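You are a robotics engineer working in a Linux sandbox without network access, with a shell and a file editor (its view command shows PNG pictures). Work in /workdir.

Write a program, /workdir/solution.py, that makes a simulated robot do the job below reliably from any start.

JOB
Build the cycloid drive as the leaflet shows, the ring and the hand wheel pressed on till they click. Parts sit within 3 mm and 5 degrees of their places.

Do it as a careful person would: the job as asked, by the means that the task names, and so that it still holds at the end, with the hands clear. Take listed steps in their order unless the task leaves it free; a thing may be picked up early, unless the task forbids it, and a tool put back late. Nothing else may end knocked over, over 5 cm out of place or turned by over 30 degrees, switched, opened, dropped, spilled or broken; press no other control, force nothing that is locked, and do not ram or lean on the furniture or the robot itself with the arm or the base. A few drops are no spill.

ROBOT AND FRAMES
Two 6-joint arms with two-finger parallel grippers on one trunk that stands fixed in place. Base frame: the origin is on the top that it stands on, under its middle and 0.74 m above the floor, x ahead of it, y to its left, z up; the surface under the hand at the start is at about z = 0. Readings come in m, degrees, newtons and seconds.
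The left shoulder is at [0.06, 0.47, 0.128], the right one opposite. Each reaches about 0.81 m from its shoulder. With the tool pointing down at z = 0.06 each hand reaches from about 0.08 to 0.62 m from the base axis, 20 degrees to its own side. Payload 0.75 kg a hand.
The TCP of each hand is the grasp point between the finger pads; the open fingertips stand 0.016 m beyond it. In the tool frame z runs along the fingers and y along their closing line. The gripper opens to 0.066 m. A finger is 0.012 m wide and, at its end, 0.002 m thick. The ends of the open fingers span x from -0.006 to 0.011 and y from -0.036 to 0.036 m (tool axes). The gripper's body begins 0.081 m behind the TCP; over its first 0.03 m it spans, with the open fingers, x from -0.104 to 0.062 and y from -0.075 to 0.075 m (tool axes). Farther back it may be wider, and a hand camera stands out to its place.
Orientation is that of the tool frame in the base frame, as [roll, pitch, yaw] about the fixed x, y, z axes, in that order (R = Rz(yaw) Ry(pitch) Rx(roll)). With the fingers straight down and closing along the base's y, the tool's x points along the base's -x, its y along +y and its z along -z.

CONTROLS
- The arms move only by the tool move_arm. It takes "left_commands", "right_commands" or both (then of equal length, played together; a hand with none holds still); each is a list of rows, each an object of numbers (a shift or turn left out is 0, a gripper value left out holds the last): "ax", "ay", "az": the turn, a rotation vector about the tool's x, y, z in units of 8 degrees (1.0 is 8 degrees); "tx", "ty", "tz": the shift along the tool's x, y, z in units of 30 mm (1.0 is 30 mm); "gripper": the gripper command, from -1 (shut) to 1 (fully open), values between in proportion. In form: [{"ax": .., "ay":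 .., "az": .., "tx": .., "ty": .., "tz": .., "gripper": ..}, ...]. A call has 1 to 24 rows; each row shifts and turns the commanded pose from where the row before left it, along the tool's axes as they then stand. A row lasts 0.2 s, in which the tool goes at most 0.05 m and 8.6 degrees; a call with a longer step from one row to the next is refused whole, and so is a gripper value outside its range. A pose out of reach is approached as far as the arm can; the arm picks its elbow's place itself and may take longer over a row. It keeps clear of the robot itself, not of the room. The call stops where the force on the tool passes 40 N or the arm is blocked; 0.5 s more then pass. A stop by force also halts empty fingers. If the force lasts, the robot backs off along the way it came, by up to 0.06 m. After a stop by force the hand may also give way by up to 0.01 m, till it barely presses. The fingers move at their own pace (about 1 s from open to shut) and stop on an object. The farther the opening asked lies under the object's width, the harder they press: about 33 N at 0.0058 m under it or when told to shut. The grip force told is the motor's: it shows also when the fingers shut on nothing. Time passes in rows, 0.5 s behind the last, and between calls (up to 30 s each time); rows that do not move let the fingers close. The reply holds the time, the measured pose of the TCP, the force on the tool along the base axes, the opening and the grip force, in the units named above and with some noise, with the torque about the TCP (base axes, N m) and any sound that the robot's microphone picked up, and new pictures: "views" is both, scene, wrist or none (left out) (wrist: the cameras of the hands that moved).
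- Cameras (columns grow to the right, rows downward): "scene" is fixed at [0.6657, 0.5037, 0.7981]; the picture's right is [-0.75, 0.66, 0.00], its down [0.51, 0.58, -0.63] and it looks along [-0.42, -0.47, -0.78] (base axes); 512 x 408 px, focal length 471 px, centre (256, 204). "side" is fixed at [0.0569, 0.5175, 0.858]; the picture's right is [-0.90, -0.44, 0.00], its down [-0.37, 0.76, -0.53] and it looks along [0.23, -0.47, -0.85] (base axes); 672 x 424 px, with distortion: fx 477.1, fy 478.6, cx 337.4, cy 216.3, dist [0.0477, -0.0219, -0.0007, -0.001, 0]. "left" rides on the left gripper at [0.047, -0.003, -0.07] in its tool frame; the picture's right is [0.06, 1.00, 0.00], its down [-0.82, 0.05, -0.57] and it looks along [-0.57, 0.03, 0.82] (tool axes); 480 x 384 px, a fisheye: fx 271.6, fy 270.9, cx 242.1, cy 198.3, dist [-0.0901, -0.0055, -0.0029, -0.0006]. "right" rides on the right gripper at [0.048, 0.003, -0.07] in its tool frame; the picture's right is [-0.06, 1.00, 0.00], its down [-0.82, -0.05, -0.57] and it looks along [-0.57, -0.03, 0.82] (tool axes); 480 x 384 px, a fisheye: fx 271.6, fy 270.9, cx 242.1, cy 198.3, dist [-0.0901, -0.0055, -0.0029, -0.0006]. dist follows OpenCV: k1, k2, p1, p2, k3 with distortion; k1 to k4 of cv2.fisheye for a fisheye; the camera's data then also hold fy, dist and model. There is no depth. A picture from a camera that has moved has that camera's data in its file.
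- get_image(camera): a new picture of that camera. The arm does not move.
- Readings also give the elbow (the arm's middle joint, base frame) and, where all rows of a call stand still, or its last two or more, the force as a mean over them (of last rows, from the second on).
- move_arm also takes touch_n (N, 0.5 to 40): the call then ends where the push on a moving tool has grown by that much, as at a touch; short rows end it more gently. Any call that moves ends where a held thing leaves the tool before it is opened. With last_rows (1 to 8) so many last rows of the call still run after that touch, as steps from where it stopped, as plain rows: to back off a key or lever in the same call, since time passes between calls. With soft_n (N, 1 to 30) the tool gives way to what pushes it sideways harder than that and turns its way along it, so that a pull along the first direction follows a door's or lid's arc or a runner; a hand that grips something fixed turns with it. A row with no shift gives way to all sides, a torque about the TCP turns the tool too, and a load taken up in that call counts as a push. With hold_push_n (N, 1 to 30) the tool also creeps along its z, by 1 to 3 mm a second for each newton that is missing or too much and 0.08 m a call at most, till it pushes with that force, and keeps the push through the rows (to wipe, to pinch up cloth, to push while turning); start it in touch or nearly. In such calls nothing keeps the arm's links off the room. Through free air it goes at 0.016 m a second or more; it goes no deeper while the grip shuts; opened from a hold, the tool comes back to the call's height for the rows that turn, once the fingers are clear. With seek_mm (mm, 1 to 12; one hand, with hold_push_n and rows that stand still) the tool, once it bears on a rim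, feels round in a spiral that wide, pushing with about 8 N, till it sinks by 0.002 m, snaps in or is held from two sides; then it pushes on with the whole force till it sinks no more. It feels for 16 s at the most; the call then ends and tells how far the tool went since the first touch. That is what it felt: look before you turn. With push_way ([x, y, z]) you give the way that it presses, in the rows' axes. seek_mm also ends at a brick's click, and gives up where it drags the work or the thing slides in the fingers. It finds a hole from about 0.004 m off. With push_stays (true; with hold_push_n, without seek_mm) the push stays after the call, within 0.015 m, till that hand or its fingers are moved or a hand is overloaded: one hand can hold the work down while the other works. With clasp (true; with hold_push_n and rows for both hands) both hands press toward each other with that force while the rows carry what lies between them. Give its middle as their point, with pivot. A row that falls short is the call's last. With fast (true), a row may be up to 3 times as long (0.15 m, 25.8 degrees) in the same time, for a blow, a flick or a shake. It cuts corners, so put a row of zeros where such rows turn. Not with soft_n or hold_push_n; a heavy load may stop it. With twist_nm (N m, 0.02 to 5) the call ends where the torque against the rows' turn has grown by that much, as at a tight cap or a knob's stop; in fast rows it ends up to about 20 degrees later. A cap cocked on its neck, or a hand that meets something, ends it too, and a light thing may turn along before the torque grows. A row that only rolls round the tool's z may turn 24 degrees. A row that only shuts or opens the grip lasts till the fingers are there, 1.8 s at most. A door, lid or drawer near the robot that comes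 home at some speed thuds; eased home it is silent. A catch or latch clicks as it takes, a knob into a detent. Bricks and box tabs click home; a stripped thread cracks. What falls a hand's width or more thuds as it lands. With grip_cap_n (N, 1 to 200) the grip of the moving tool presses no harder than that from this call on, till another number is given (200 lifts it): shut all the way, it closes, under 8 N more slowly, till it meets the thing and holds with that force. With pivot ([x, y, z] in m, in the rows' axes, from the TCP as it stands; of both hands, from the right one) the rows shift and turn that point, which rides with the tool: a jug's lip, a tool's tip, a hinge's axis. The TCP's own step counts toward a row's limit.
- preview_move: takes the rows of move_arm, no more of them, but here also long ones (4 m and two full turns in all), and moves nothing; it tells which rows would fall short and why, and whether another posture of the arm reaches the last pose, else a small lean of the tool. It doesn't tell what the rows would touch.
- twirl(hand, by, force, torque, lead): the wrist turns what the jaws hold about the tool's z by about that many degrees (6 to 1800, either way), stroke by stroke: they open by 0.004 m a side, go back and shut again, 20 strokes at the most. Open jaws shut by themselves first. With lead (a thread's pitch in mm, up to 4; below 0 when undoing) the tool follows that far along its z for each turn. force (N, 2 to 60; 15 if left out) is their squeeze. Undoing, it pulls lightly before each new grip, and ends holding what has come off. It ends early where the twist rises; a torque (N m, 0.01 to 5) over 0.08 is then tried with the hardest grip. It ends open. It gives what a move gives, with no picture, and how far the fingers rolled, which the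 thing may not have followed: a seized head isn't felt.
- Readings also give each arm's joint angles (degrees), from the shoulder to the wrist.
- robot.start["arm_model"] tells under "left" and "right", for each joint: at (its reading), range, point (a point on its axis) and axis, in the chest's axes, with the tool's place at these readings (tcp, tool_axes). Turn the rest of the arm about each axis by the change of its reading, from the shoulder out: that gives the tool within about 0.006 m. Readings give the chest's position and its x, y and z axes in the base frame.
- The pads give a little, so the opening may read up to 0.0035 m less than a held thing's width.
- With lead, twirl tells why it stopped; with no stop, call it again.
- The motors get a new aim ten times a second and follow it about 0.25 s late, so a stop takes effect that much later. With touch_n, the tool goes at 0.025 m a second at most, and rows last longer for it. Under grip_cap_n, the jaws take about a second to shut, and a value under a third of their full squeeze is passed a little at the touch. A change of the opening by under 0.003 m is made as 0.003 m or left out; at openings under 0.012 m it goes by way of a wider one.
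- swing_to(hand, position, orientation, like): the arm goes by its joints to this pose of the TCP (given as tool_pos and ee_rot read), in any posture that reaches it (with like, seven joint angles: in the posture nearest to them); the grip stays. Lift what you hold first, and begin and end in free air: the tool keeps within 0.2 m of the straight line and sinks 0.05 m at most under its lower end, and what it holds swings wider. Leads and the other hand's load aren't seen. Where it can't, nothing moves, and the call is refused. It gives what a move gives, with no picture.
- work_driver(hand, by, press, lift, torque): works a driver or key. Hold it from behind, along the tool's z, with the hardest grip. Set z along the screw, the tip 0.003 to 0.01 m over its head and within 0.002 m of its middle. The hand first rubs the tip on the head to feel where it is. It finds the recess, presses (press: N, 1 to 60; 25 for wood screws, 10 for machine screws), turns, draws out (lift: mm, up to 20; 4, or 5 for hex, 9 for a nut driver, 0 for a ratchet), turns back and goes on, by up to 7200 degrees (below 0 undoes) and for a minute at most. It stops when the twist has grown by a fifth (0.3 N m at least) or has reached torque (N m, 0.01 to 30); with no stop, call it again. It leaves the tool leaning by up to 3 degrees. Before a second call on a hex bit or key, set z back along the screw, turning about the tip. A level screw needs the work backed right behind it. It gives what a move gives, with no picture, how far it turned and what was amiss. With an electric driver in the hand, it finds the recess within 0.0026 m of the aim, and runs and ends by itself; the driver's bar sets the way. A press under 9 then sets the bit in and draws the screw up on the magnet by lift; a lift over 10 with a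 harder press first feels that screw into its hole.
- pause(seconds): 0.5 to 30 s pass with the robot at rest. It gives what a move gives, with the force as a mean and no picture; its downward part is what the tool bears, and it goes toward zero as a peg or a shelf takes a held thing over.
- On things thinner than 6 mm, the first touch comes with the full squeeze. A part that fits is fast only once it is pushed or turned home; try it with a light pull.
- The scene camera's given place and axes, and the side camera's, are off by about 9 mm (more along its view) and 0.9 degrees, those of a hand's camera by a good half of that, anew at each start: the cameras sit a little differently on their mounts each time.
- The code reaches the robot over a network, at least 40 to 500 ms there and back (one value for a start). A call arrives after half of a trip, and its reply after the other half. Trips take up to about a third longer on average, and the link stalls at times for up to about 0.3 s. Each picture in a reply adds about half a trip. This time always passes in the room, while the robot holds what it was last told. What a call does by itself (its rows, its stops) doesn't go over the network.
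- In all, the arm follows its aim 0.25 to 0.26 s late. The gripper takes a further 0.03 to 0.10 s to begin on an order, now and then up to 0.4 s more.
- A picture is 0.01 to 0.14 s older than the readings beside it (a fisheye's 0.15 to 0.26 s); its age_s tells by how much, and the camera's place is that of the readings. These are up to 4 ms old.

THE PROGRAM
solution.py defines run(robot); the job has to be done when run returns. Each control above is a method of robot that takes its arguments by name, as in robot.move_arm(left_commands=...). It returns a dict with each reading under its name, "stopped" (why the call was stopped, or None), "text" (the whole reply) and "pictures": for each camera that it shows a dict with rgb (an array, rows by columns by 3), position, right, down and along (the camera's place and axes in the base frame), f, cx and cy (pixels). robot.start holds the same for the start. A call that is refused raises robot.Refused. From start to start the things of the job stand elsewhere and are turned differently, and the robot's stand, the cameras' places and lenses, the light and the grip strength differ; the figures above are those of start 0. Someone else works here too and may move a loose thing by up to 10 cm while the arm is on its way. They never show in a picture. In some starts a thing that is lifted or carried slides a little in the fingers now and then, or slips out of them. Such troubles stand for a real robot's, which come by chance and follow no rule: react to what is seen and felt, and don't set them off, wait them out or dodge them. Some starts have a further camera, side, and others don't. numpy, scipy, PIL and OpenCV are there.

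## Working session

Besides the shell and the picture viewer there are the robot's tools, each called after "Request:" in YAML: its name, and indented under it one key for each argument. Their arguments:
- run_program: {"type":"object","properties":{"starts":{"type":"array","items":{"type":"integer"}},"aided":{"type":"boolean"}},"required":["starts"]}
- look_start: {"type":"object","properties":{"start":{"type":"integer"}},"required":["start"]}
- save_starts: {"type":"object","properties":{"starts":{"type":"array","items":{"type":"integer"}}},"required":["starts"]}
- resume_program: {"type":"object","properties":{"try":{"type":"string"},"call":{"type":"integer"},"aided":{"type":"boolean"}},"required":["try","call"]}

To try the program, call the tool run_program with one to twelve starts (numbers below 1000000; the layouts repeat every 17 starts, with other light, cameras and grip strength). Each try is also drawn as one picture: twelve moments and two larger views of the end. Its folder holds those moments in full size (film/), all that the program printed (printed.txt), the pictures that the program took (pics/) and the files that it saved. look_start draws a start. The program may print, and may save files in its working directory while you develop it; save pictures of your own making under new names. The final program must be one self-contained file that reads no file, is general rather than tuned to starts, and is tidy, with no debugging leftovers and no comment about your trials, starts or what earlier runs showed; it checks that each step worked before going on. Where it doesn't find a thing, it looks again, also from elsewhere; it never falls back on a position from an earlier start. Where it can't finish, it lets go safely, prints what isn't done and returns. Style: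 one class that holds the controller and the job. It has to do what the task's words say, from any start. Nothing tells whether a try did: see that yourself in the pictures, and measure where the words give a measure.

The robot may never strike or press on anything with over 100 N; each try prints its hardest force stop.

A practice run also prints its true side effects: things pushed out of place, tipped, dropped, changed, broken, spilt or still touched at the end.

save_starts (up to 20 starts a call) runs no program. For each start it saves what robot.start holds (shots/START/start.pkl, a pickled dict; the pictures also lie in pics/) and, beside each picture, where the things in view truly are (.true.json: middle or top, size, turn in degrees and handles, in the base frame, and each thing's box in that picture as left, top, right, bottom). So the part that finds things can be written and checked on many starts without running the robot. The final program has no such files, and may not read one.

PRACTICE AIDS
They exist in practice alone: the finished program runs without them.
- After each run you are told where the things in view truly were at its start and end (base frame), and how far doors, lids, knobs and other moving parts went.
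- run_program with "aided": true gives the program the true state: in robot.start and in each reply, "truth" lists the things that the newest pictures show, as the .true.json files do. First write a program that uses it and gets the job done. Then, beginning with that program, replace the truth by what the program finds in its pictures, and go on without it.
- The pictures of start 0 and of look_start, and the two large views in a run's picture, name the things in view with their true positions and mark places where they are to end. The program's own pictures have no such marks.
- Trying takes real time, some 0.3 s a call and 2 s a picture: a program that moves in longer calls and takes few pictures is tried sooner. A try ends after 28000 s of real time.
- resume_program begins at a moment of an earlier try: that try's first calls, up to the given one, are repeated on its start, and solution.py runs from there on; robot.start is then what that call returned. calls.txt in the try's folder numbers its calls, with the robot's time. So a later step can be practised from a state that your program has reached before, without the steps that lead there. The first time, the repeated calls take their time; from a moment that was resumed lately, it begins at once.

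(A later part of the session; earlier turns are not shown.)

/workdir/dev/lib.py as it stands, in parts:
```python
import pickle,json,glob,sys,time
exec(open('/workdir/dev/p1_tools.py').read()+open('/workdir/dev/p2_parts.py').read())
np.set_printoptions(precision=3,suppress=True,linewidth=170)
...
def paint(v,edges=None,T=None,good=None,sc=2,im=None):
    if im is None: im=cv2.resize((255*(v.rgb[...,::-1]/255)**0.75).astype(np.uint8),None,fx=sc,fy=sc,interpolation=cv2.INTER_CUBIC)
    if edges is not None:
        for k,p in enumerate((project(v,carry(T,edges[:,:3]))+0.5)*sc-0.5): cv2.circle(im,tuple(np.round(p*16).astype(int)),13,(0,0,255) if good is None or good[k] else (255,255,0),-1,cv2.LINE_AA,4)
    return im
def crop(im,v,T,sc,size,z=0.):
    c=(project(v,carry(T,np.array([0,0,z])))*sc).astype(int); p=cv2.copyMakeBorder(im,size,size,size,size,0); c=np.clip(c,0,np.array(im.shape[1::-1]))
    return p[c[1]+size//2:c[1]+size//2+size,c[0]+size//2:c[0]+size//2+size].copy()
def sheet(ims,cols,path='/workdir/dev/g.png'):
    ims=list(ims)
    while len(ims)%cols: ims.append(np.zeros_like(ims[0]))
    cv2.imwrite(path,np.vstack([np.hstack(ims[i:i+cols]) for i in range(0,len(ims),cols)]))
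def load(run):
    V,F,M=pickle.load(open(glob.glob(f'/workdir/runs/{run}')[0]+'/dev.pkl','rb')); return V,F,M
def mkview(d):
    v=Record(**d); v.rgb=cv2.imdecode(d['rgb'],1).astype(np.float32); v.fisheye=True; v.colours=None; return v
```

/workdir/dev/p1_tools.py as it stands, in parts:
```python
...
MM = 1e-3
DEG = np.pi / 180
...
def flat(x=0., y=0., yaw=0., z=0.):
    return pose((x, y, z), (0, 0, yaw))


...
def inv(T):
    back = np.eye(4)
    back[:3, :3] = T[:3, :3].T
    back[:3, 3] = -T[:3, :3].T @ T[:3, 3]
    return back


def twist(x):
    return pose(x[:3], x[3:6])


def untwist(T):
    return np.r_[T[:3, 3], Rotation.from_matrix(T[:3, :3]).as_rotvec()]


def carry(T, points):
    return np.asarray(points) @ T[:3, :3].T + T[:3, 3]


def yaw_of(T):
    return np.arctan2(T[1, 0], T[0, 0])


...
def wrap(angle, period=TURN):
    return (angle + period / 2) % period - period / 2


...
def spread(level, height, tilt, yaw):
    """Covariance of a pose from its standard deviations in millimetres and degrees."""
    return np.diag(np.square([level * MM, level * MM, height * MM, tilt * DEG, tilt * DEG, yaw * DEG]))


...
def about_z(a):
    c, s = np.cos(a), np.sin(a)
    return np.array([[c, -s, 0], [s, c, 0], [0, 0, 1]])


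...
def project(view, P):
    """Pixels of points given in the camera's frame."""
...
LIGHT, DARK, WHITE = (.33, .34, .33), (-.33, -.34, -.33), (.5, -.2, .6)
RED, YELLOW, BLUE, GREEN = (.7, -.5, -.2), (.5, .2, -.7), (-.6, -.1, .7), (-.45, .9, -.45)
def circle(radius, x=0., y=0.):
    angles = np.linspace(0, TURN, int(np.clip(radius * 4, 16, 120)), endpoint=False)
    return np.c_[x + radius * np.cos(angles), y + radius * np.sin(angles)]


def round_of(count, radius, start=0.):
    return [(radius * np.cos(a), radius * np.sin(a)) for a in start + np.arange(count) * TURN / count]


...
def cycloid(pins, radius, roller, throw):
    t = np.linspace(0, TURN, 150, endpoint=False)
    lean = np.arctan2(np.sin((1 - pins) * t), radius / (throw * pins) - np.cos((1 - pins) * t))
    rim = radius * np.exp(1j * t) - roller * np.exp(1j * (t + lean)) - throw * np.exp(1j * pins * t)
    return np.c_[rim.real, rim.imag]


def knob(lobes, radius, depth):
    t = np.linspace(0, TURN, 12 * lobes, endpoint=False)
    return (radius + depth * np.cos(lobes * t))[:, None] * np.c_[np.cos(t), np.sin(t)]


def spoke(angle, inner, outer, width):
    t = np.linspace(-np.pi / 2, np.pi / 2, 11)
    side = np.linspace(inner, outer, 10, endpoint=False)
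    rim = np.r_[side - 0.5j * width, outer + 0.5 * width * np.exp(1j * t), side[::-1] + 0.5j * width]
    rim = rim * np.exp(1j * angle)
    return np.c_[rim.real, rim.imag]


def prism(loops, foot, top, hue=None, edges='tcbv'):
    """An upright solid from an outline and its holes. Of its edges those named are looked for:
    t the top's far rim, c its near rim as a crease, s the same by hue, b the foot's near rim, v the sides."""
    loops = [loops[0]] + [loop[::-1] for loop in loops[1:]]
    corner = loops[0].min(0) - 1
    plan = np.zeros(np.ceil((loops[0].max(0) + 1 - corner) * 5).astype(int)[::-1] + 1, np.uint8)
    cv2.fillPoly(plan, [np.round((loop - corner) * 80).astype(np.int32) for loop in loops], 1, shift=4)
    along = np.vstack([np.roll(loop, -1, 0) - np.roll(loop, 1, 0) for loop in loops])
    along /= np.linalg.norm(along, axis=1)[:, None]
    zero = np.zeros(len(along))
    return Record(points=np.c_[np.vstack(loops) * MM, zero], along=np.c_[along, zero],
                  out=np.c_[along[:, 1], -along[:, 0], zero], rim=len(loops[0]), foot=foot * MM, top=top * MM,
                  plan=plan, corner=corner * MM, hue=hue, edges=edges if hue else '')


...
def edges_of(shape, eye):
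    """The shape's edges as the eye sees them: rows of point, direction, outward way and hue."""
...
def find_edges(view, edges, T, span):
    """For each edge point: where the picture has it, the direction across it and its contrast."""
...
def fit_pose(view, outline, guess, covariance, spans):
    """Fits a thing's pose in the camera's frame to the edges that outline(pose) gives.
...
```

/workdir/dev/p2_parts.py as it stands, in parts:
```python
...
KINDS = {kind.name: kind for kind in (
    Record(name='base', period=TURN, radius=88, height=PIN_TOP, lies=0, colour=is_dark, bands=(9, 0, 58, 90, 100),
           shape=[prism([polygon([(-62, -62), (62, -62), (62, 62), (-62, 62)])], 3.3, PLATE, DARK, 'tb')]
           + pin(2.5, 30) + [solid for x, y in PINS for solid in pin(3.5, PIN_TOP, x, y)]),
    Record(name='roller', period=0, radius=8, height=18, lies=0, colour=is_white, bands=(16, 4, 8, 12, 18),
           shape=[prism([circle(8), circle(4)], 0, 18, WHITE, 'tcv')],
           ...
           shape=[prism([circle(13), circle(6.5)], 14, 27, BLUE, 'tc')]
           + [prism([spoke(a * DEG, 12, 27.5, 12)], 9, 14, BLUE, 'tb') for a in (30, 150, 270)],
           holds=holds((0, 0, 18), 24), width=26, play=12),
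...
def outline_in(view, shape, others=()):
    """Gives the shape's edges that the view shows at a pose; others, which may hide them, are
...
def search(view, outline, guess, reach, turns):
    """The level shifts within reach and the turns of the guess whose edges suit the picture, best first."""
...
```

View /workdir/dev/g.png

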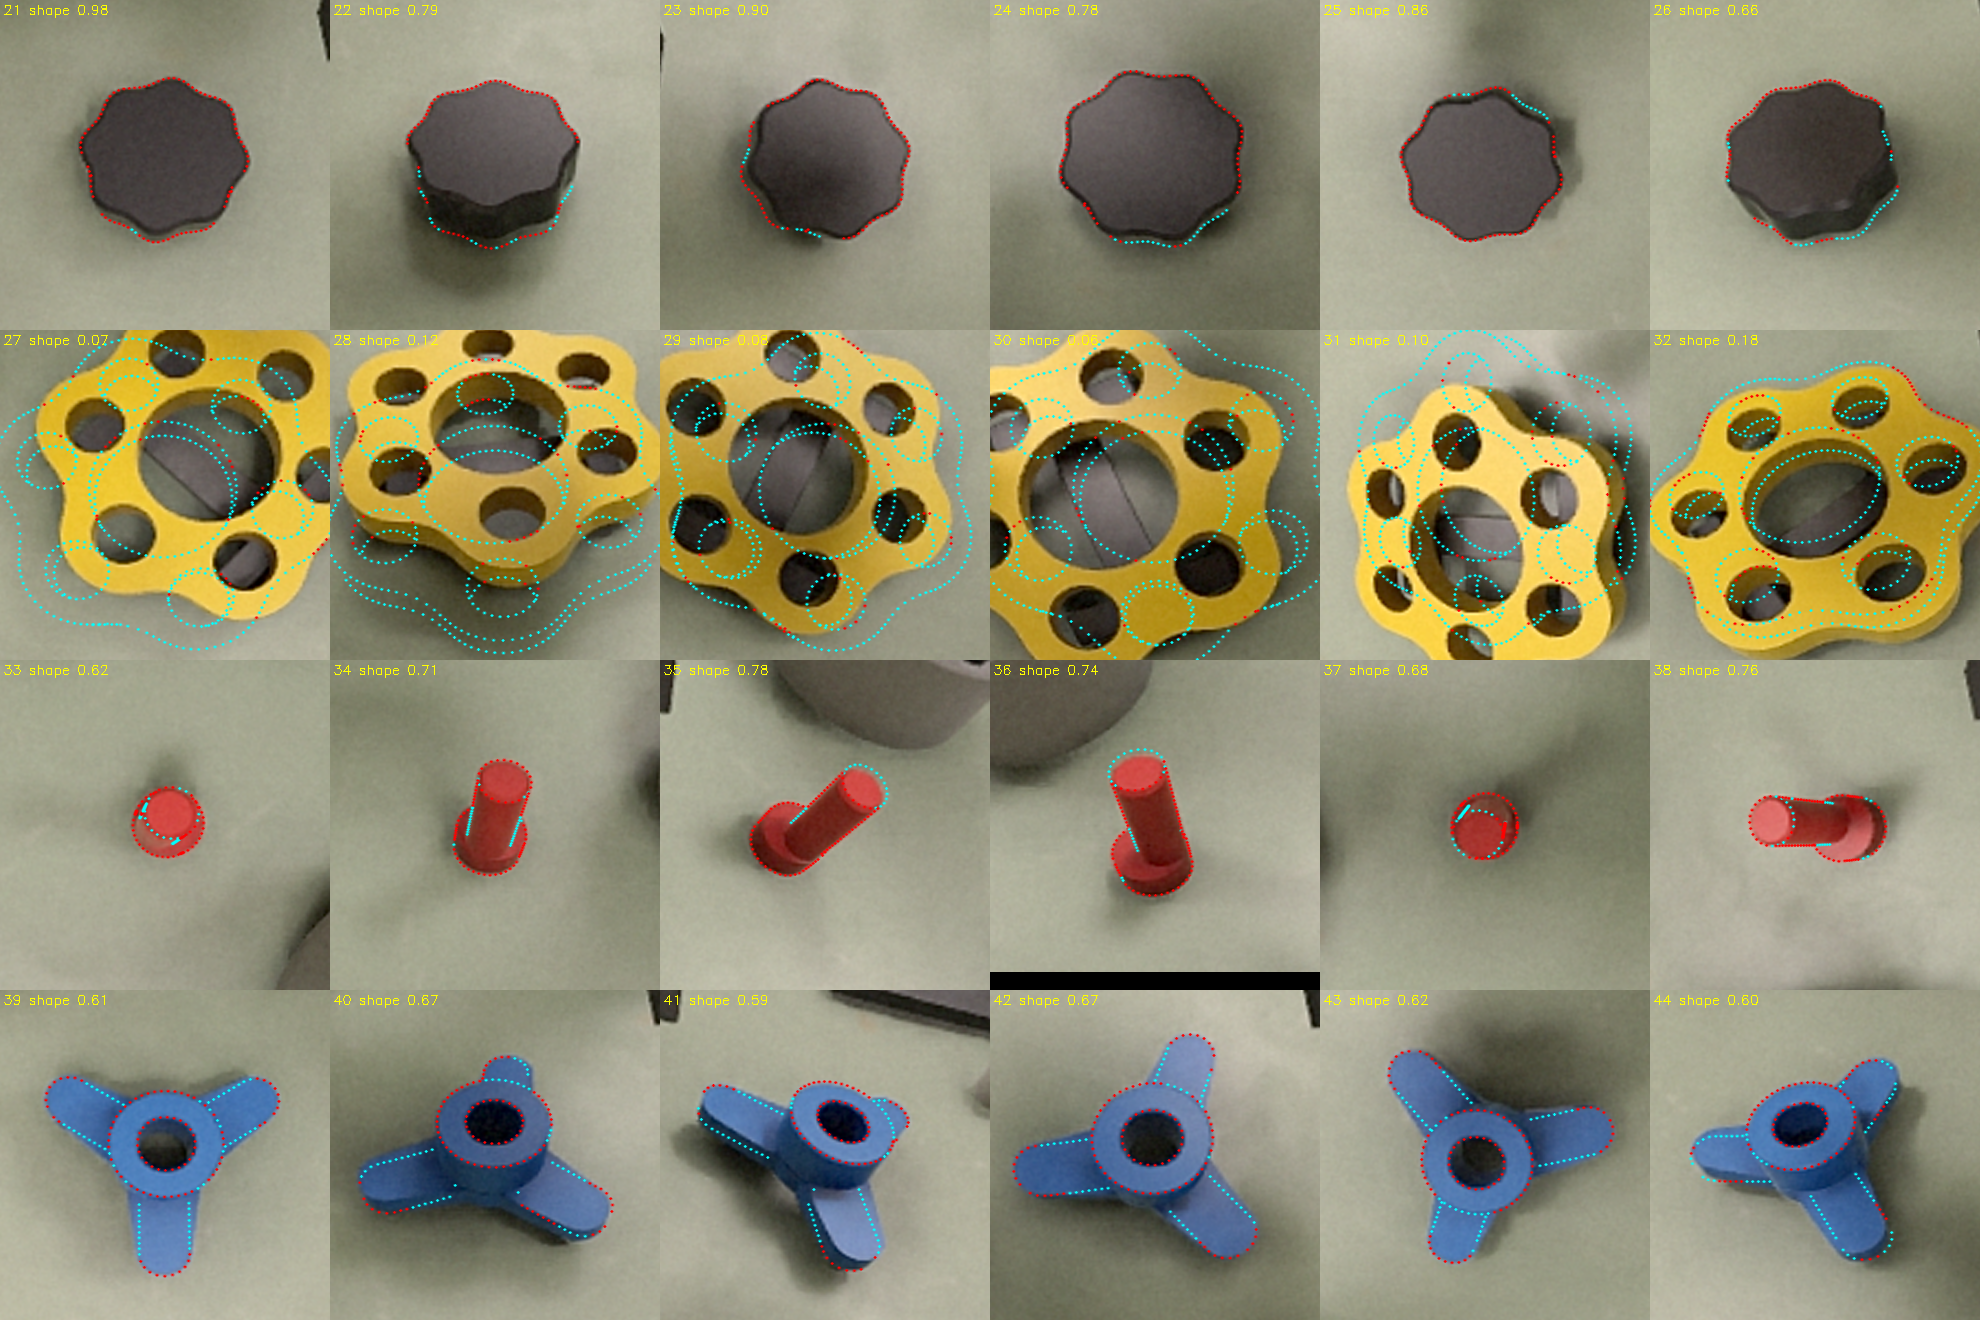

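```bash
cd /workdir; python - <<'E'
s=open('/workdir/dev/p1_tools.py').read()
a=s.index("def spoke("); b=s.index("def prism(")
s=s[:a]+'''def spoke(angle, length, root, tip):
    """An arm that tapers from the half width root, 12 mm out, to a round end of radius tip."""
    side = np.linspace(12 - 1j * root, length - 1j * tip, 10, endpoint=False)
    rim = np.r_[side, length + tip * np.exp(1j * np.linspace(-np.pi / 2, np.pi / 2, 11)), side[::-1].conj()]
    rim = rim * np.exp(1j * angle)
    return np.c_[rim.real, rim.imag]


'''+s[b:]
open('/workdir/dev/p1_tools.py','w').write(s)
s=open('/workdir/dev/p2_parts.py').read()
s=s.replace("spoke(a * DEG, 12, 27.5, 12)","spoke(a * DEG, 27, 7.5, 6)")
open('/workdir/dev/p2_parts.py','w').write(s)
E
cat > dev/fitshape.py <<'E'
import sys; sys.path.insert(0,'dev')
from lib import *
from scipy.spatial import cKDTree
MODELS={
'roller':(dict(ro=8,ri=4,h=18,rs=8),lambda ro,ri,h,rs:[prism([circle(ro),circle(ri)],h-1,h,WHITE,'tc'),prism([circle(rs),circle(3.9)],0,h-1,WHITE,'v')]),
'cam':(dict(rf=9.5,e=3,hf=10,rs=6,rt=5.7,h=41.5,z0=0.),lambda rf,e,hf,rs,rt,h,z0:[prism([circle(rf,e)],z0,hf,RED,'tbv'),prism([circle(rs)],hf,h-1,RED,'v'),prism([circle(rt)],h-1,h,RED,'t')]),
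'bearing':(dict(ro=14.5,ri=11.5,h=10),lambda ro,ri,h:[prism([circle(16),circle(10)],0,h-.4),prism([circle(ro),circle(ri)],h-.4,h,BLUE,'ts')]),
'disc':(dict(rr=8.3,e=3,rc=16.5,rh=7,R=27,h=10,z0=0.),lambda rr,e,rc,rh,R,h,z0:[prism([cycloid(7,45,rr,e),circle(rc)]+[circle(rh,*at) for at in round_of(6,R,30*DEG)],z0,h,YELLOW,'tcb')]),
'flange':(dict(ro=13,ri=6.5,h=27,L=27,w0=7.5,w1=6,z0=9,z1=14),lambda ro,ri,h,L,w0,w1,z0,z1:[prism([circle(ro),circle(ri)],z1,h,BLUE,'tc')]+[prism([spoke(a*DEG,L,w0,w1)],z0,z1,BLUE,'tb') for a in(30,150,270)]),
'ring':(dict(ro=54,ri=36,rh=4,R=45,h=6,z0=0.),lambda ro,ri,rh,R,h,z0:[prism([circle(ro),circle(ri)]+[circle(rh,*at) for at in round_of(7,R)],z0,h,GREEN,'tcb')]),
'wheel':(dict(r=18.6,d=.9,h=18,z0=3),lambda r,d,h,z0:[prism([knob(8,r,d)],z0,h,DARK,'tcb')]),
}
exec(open('dev/models.py').read()) if glob.glob('dev/models.py') else 0
ims=[]
for name in sys.argv[2].split(','):
    p,make=MODELS[name]; kind=KINDS[name]; views=[]
    for run in sys.argv[1].split(','):
        V,F,M=load(run)
        for d in V:
            if d.get('of',[0])[0]==name:
                v=mkview(d); T=d['of'][1]; G=inv(v.T)@flat(T[0,3],T[1,3],yaw_of(T),kind.lies*MM); sh=make(**p)
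                best=None
                for dx,dy in ((0,0),(.01,-.01),(-.01,.01),(.01,.01),(-.01,-.01)) if name=='disc' else ((0,0),):
                    c=search(v,outline_in(v,sh),G@flat(dx,dy),.012,[0]); f=c and fit_pose(v,outline_in(v,sh),c[0],spread(3,.7,.3,5),(6,4,3,2))
                    if f and (best is None or f.share>best.share): best=f
                if best and best.share>.4:
                    W=v.T@best.T; v.run=run; v.fit=best.T; views.append(v)
    place={}
    for run in sys.argv[1].split(','):
        W=[v.T@v.fit for v in views if v.run==run]
        if W: place[run]=np.r_[np.mean([w[:2,3] for w in W],0),yaw_of(W[0])+np.median([wrap(yaw_of(w)-yaw_of(W[0])) for w in W])]
    keys=list(p); runs=list(place); n=len(keys)+3*len(runs)
    for it in range(5):
        sh=make(**p); alt=[make(**{**p,k:p[k]+.02}) for k in keys]; A=np.diag([.2]*len(keys)+[1e3,1e3,10]*len(runs)); b=np.zeros(n); res=[]
        for v in views:
            G=inv(v.T)@flat(*place[v.run],kind.lies*MM); cov=spread(.5,.6,.2,.15); f=fit_pose(v,outline_in(v,sh),G,cov,(4,3,2,2)); v.f_=f
            e=f.edges; found,across,con=find_edges(v,e,f.T,2); r=lambda T,P:((project(v,carry(T,P))-found)*across).sum(1); r0=r(f.T,e[:,:3])
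            Jp=np.c_[np.stack([(r(f.T@twist(d*1e-5),e[:,:3])-r0)/1e-5 for d in np.eye(6)],1),np.ones(len(e))]; Js=np.zeros((len(e),n))
            for j,s2 in enumerate(alt):
                e2=edges_of(s2,inv(f.T)[:3,3]); dist,i=cKDTree(e2[:,:3]).query(e[:,:3]); Js[:,j]=np.where(dist<6e-5,(r(f.T,e2[i,:3])-r0)/.02,0)
            w=(con>3)*con/(con+6)/(1+(r0/.5)**2)/.6**2
            Pi=np.zeros((7,7)); Pi[:6,:6]=np.linalg.inv(cov); Pi[6,6]=1/.1**2; x0=np.r_[untwist(inv(G)@f.T),0]
            B=np.zeros((7,n)); k=len(keys)+3*runs.index(v.run); B[:2,k:k+2]=-about_z(-place[v.run][2])[:2,:2]; B[5,k+2]=-1
            Hp=Jp.T@(w[:,None]*Jp)+Pi; C=Jp.T@(w[:,None]*Js)+Pi@B; gp=Jp.T@(w*r0)+Pi@x0
            A+=Js.T@(w[:,None]*Js)+B.T@Pi@B-C.T@np.linalg.solve(Hp,C); b+=Js.T@(w*r0)+B.T@Pi@x0-C.T@np.linalg.solve(Hp,gp); res.append((f.share,np.median(abs(r0)),x0[2]*1e3))
        d=-np.linalg.solve(A,b)
        for j,k in enumerate(keys): p[k]+=d[j]
        for j,run in enumerate(runs): place[run]=place[run]+d[len(keys)+3*j:][:3]
    print(name,len(views),{k:round(float(x),2) for k,x in p.items()},np.sqrt(np.diag(np.linalg.inv(A)))[:len(keys)].round(2),np.mean(res,0),[round(x[2]/DEG,1) for x in place.values()])
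    for v in sorted(views,key=lambda v:v.T[2,2])[1::max(1,len(views)//4)][:4]:
        sc=min(3.5,70/kind.radius); ims.append(cv2.rotate(crop(paint(v,v.f_.edges,v.f_.T,v.f_.good,sc),v,v.f_.T,sc,330,kind.height*MM/2),cv2.ROTATE_180))
sheet(ims,4 if len(ims)<13 else 6)
E
time python dev/fitshape.py 009_start0,009_start5 roller,cam,bearing,disc,flange,ring,wheel
```

```text
roller 11 {'ro': 7.88, 'ri': 4.21, 'h': 17.79, 'rs': 7.76} [0.03 0.03 0.35 0.05] [ 0.836  0.266 -0.008] [np.float64(0.8), np.float64(-3.9)]
cam 11 {'rf': 9.56, 'e': 3.47, 'hf': 10.46, 'rs': 6.01, 'rt': 6.0, 'h': 41.16, 'z0': 0.64} [0.04 0.07 0.34 0.03 0.1  0.3  0.31] [ 0.631  0.484 -0.06 ] [np.float64(95.0), np.float64(165.4)]
bearing 12 {'ro': 14.47, 'ri': 11.51, 'h': 10.22} [0.04 0.04 0.33] [ 1.     0.143 -0.002] [np.float64(3.3), np.float64(4.8)]
disc 12 {'rr': 8.4, 'e': 3.44, 'rc': 16.1, 'rh': 6.77, 'R': 26.54, 'h': 10.57, 'z0': 0.86} [0.07 0.02 0.04 0.02 0.05 0.29 0.31] [0.939 0.143 0.   ] [np.float64(-31.5), np.float64(-2.7)]
flange 12 {'ro': 12.8, 'ri': 6.47, 'h': 26.31, 'L': 26.51, 'w0': 8.48, 'w1': 6.48, 'z0': 8.47, 'z1': 14.57} [0.04 0.03 0.33 0.09 0.05 0.05 0.38 0.36] [ 0.902  0.234 -0.002] [np.float64(-60.5), np.float64(6.3)]
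ring 12 {'ro': 54.08, 'ri': 36.54, 'rh': 4.18, 'R': 45.17, 'h': 6.73, 'z0': 0.93} [0.13 0.09 0.02 0.11 0.33 0.34] [ 0.898  0.144 -0.002] [np.float64(13.9), np.float64(7.9)]
wheel 12 {'r': 18.8, 'd': 0.94, 'h': 16.67, 'z0': 4.52} [0.06 0.02 0.36 0.4 ] [0.716 0.391 0.005] [np.float64(8.4), np.float64(10.0)]
real	0m11.281s
user	0m11.217s
sys	0m0.189s
```

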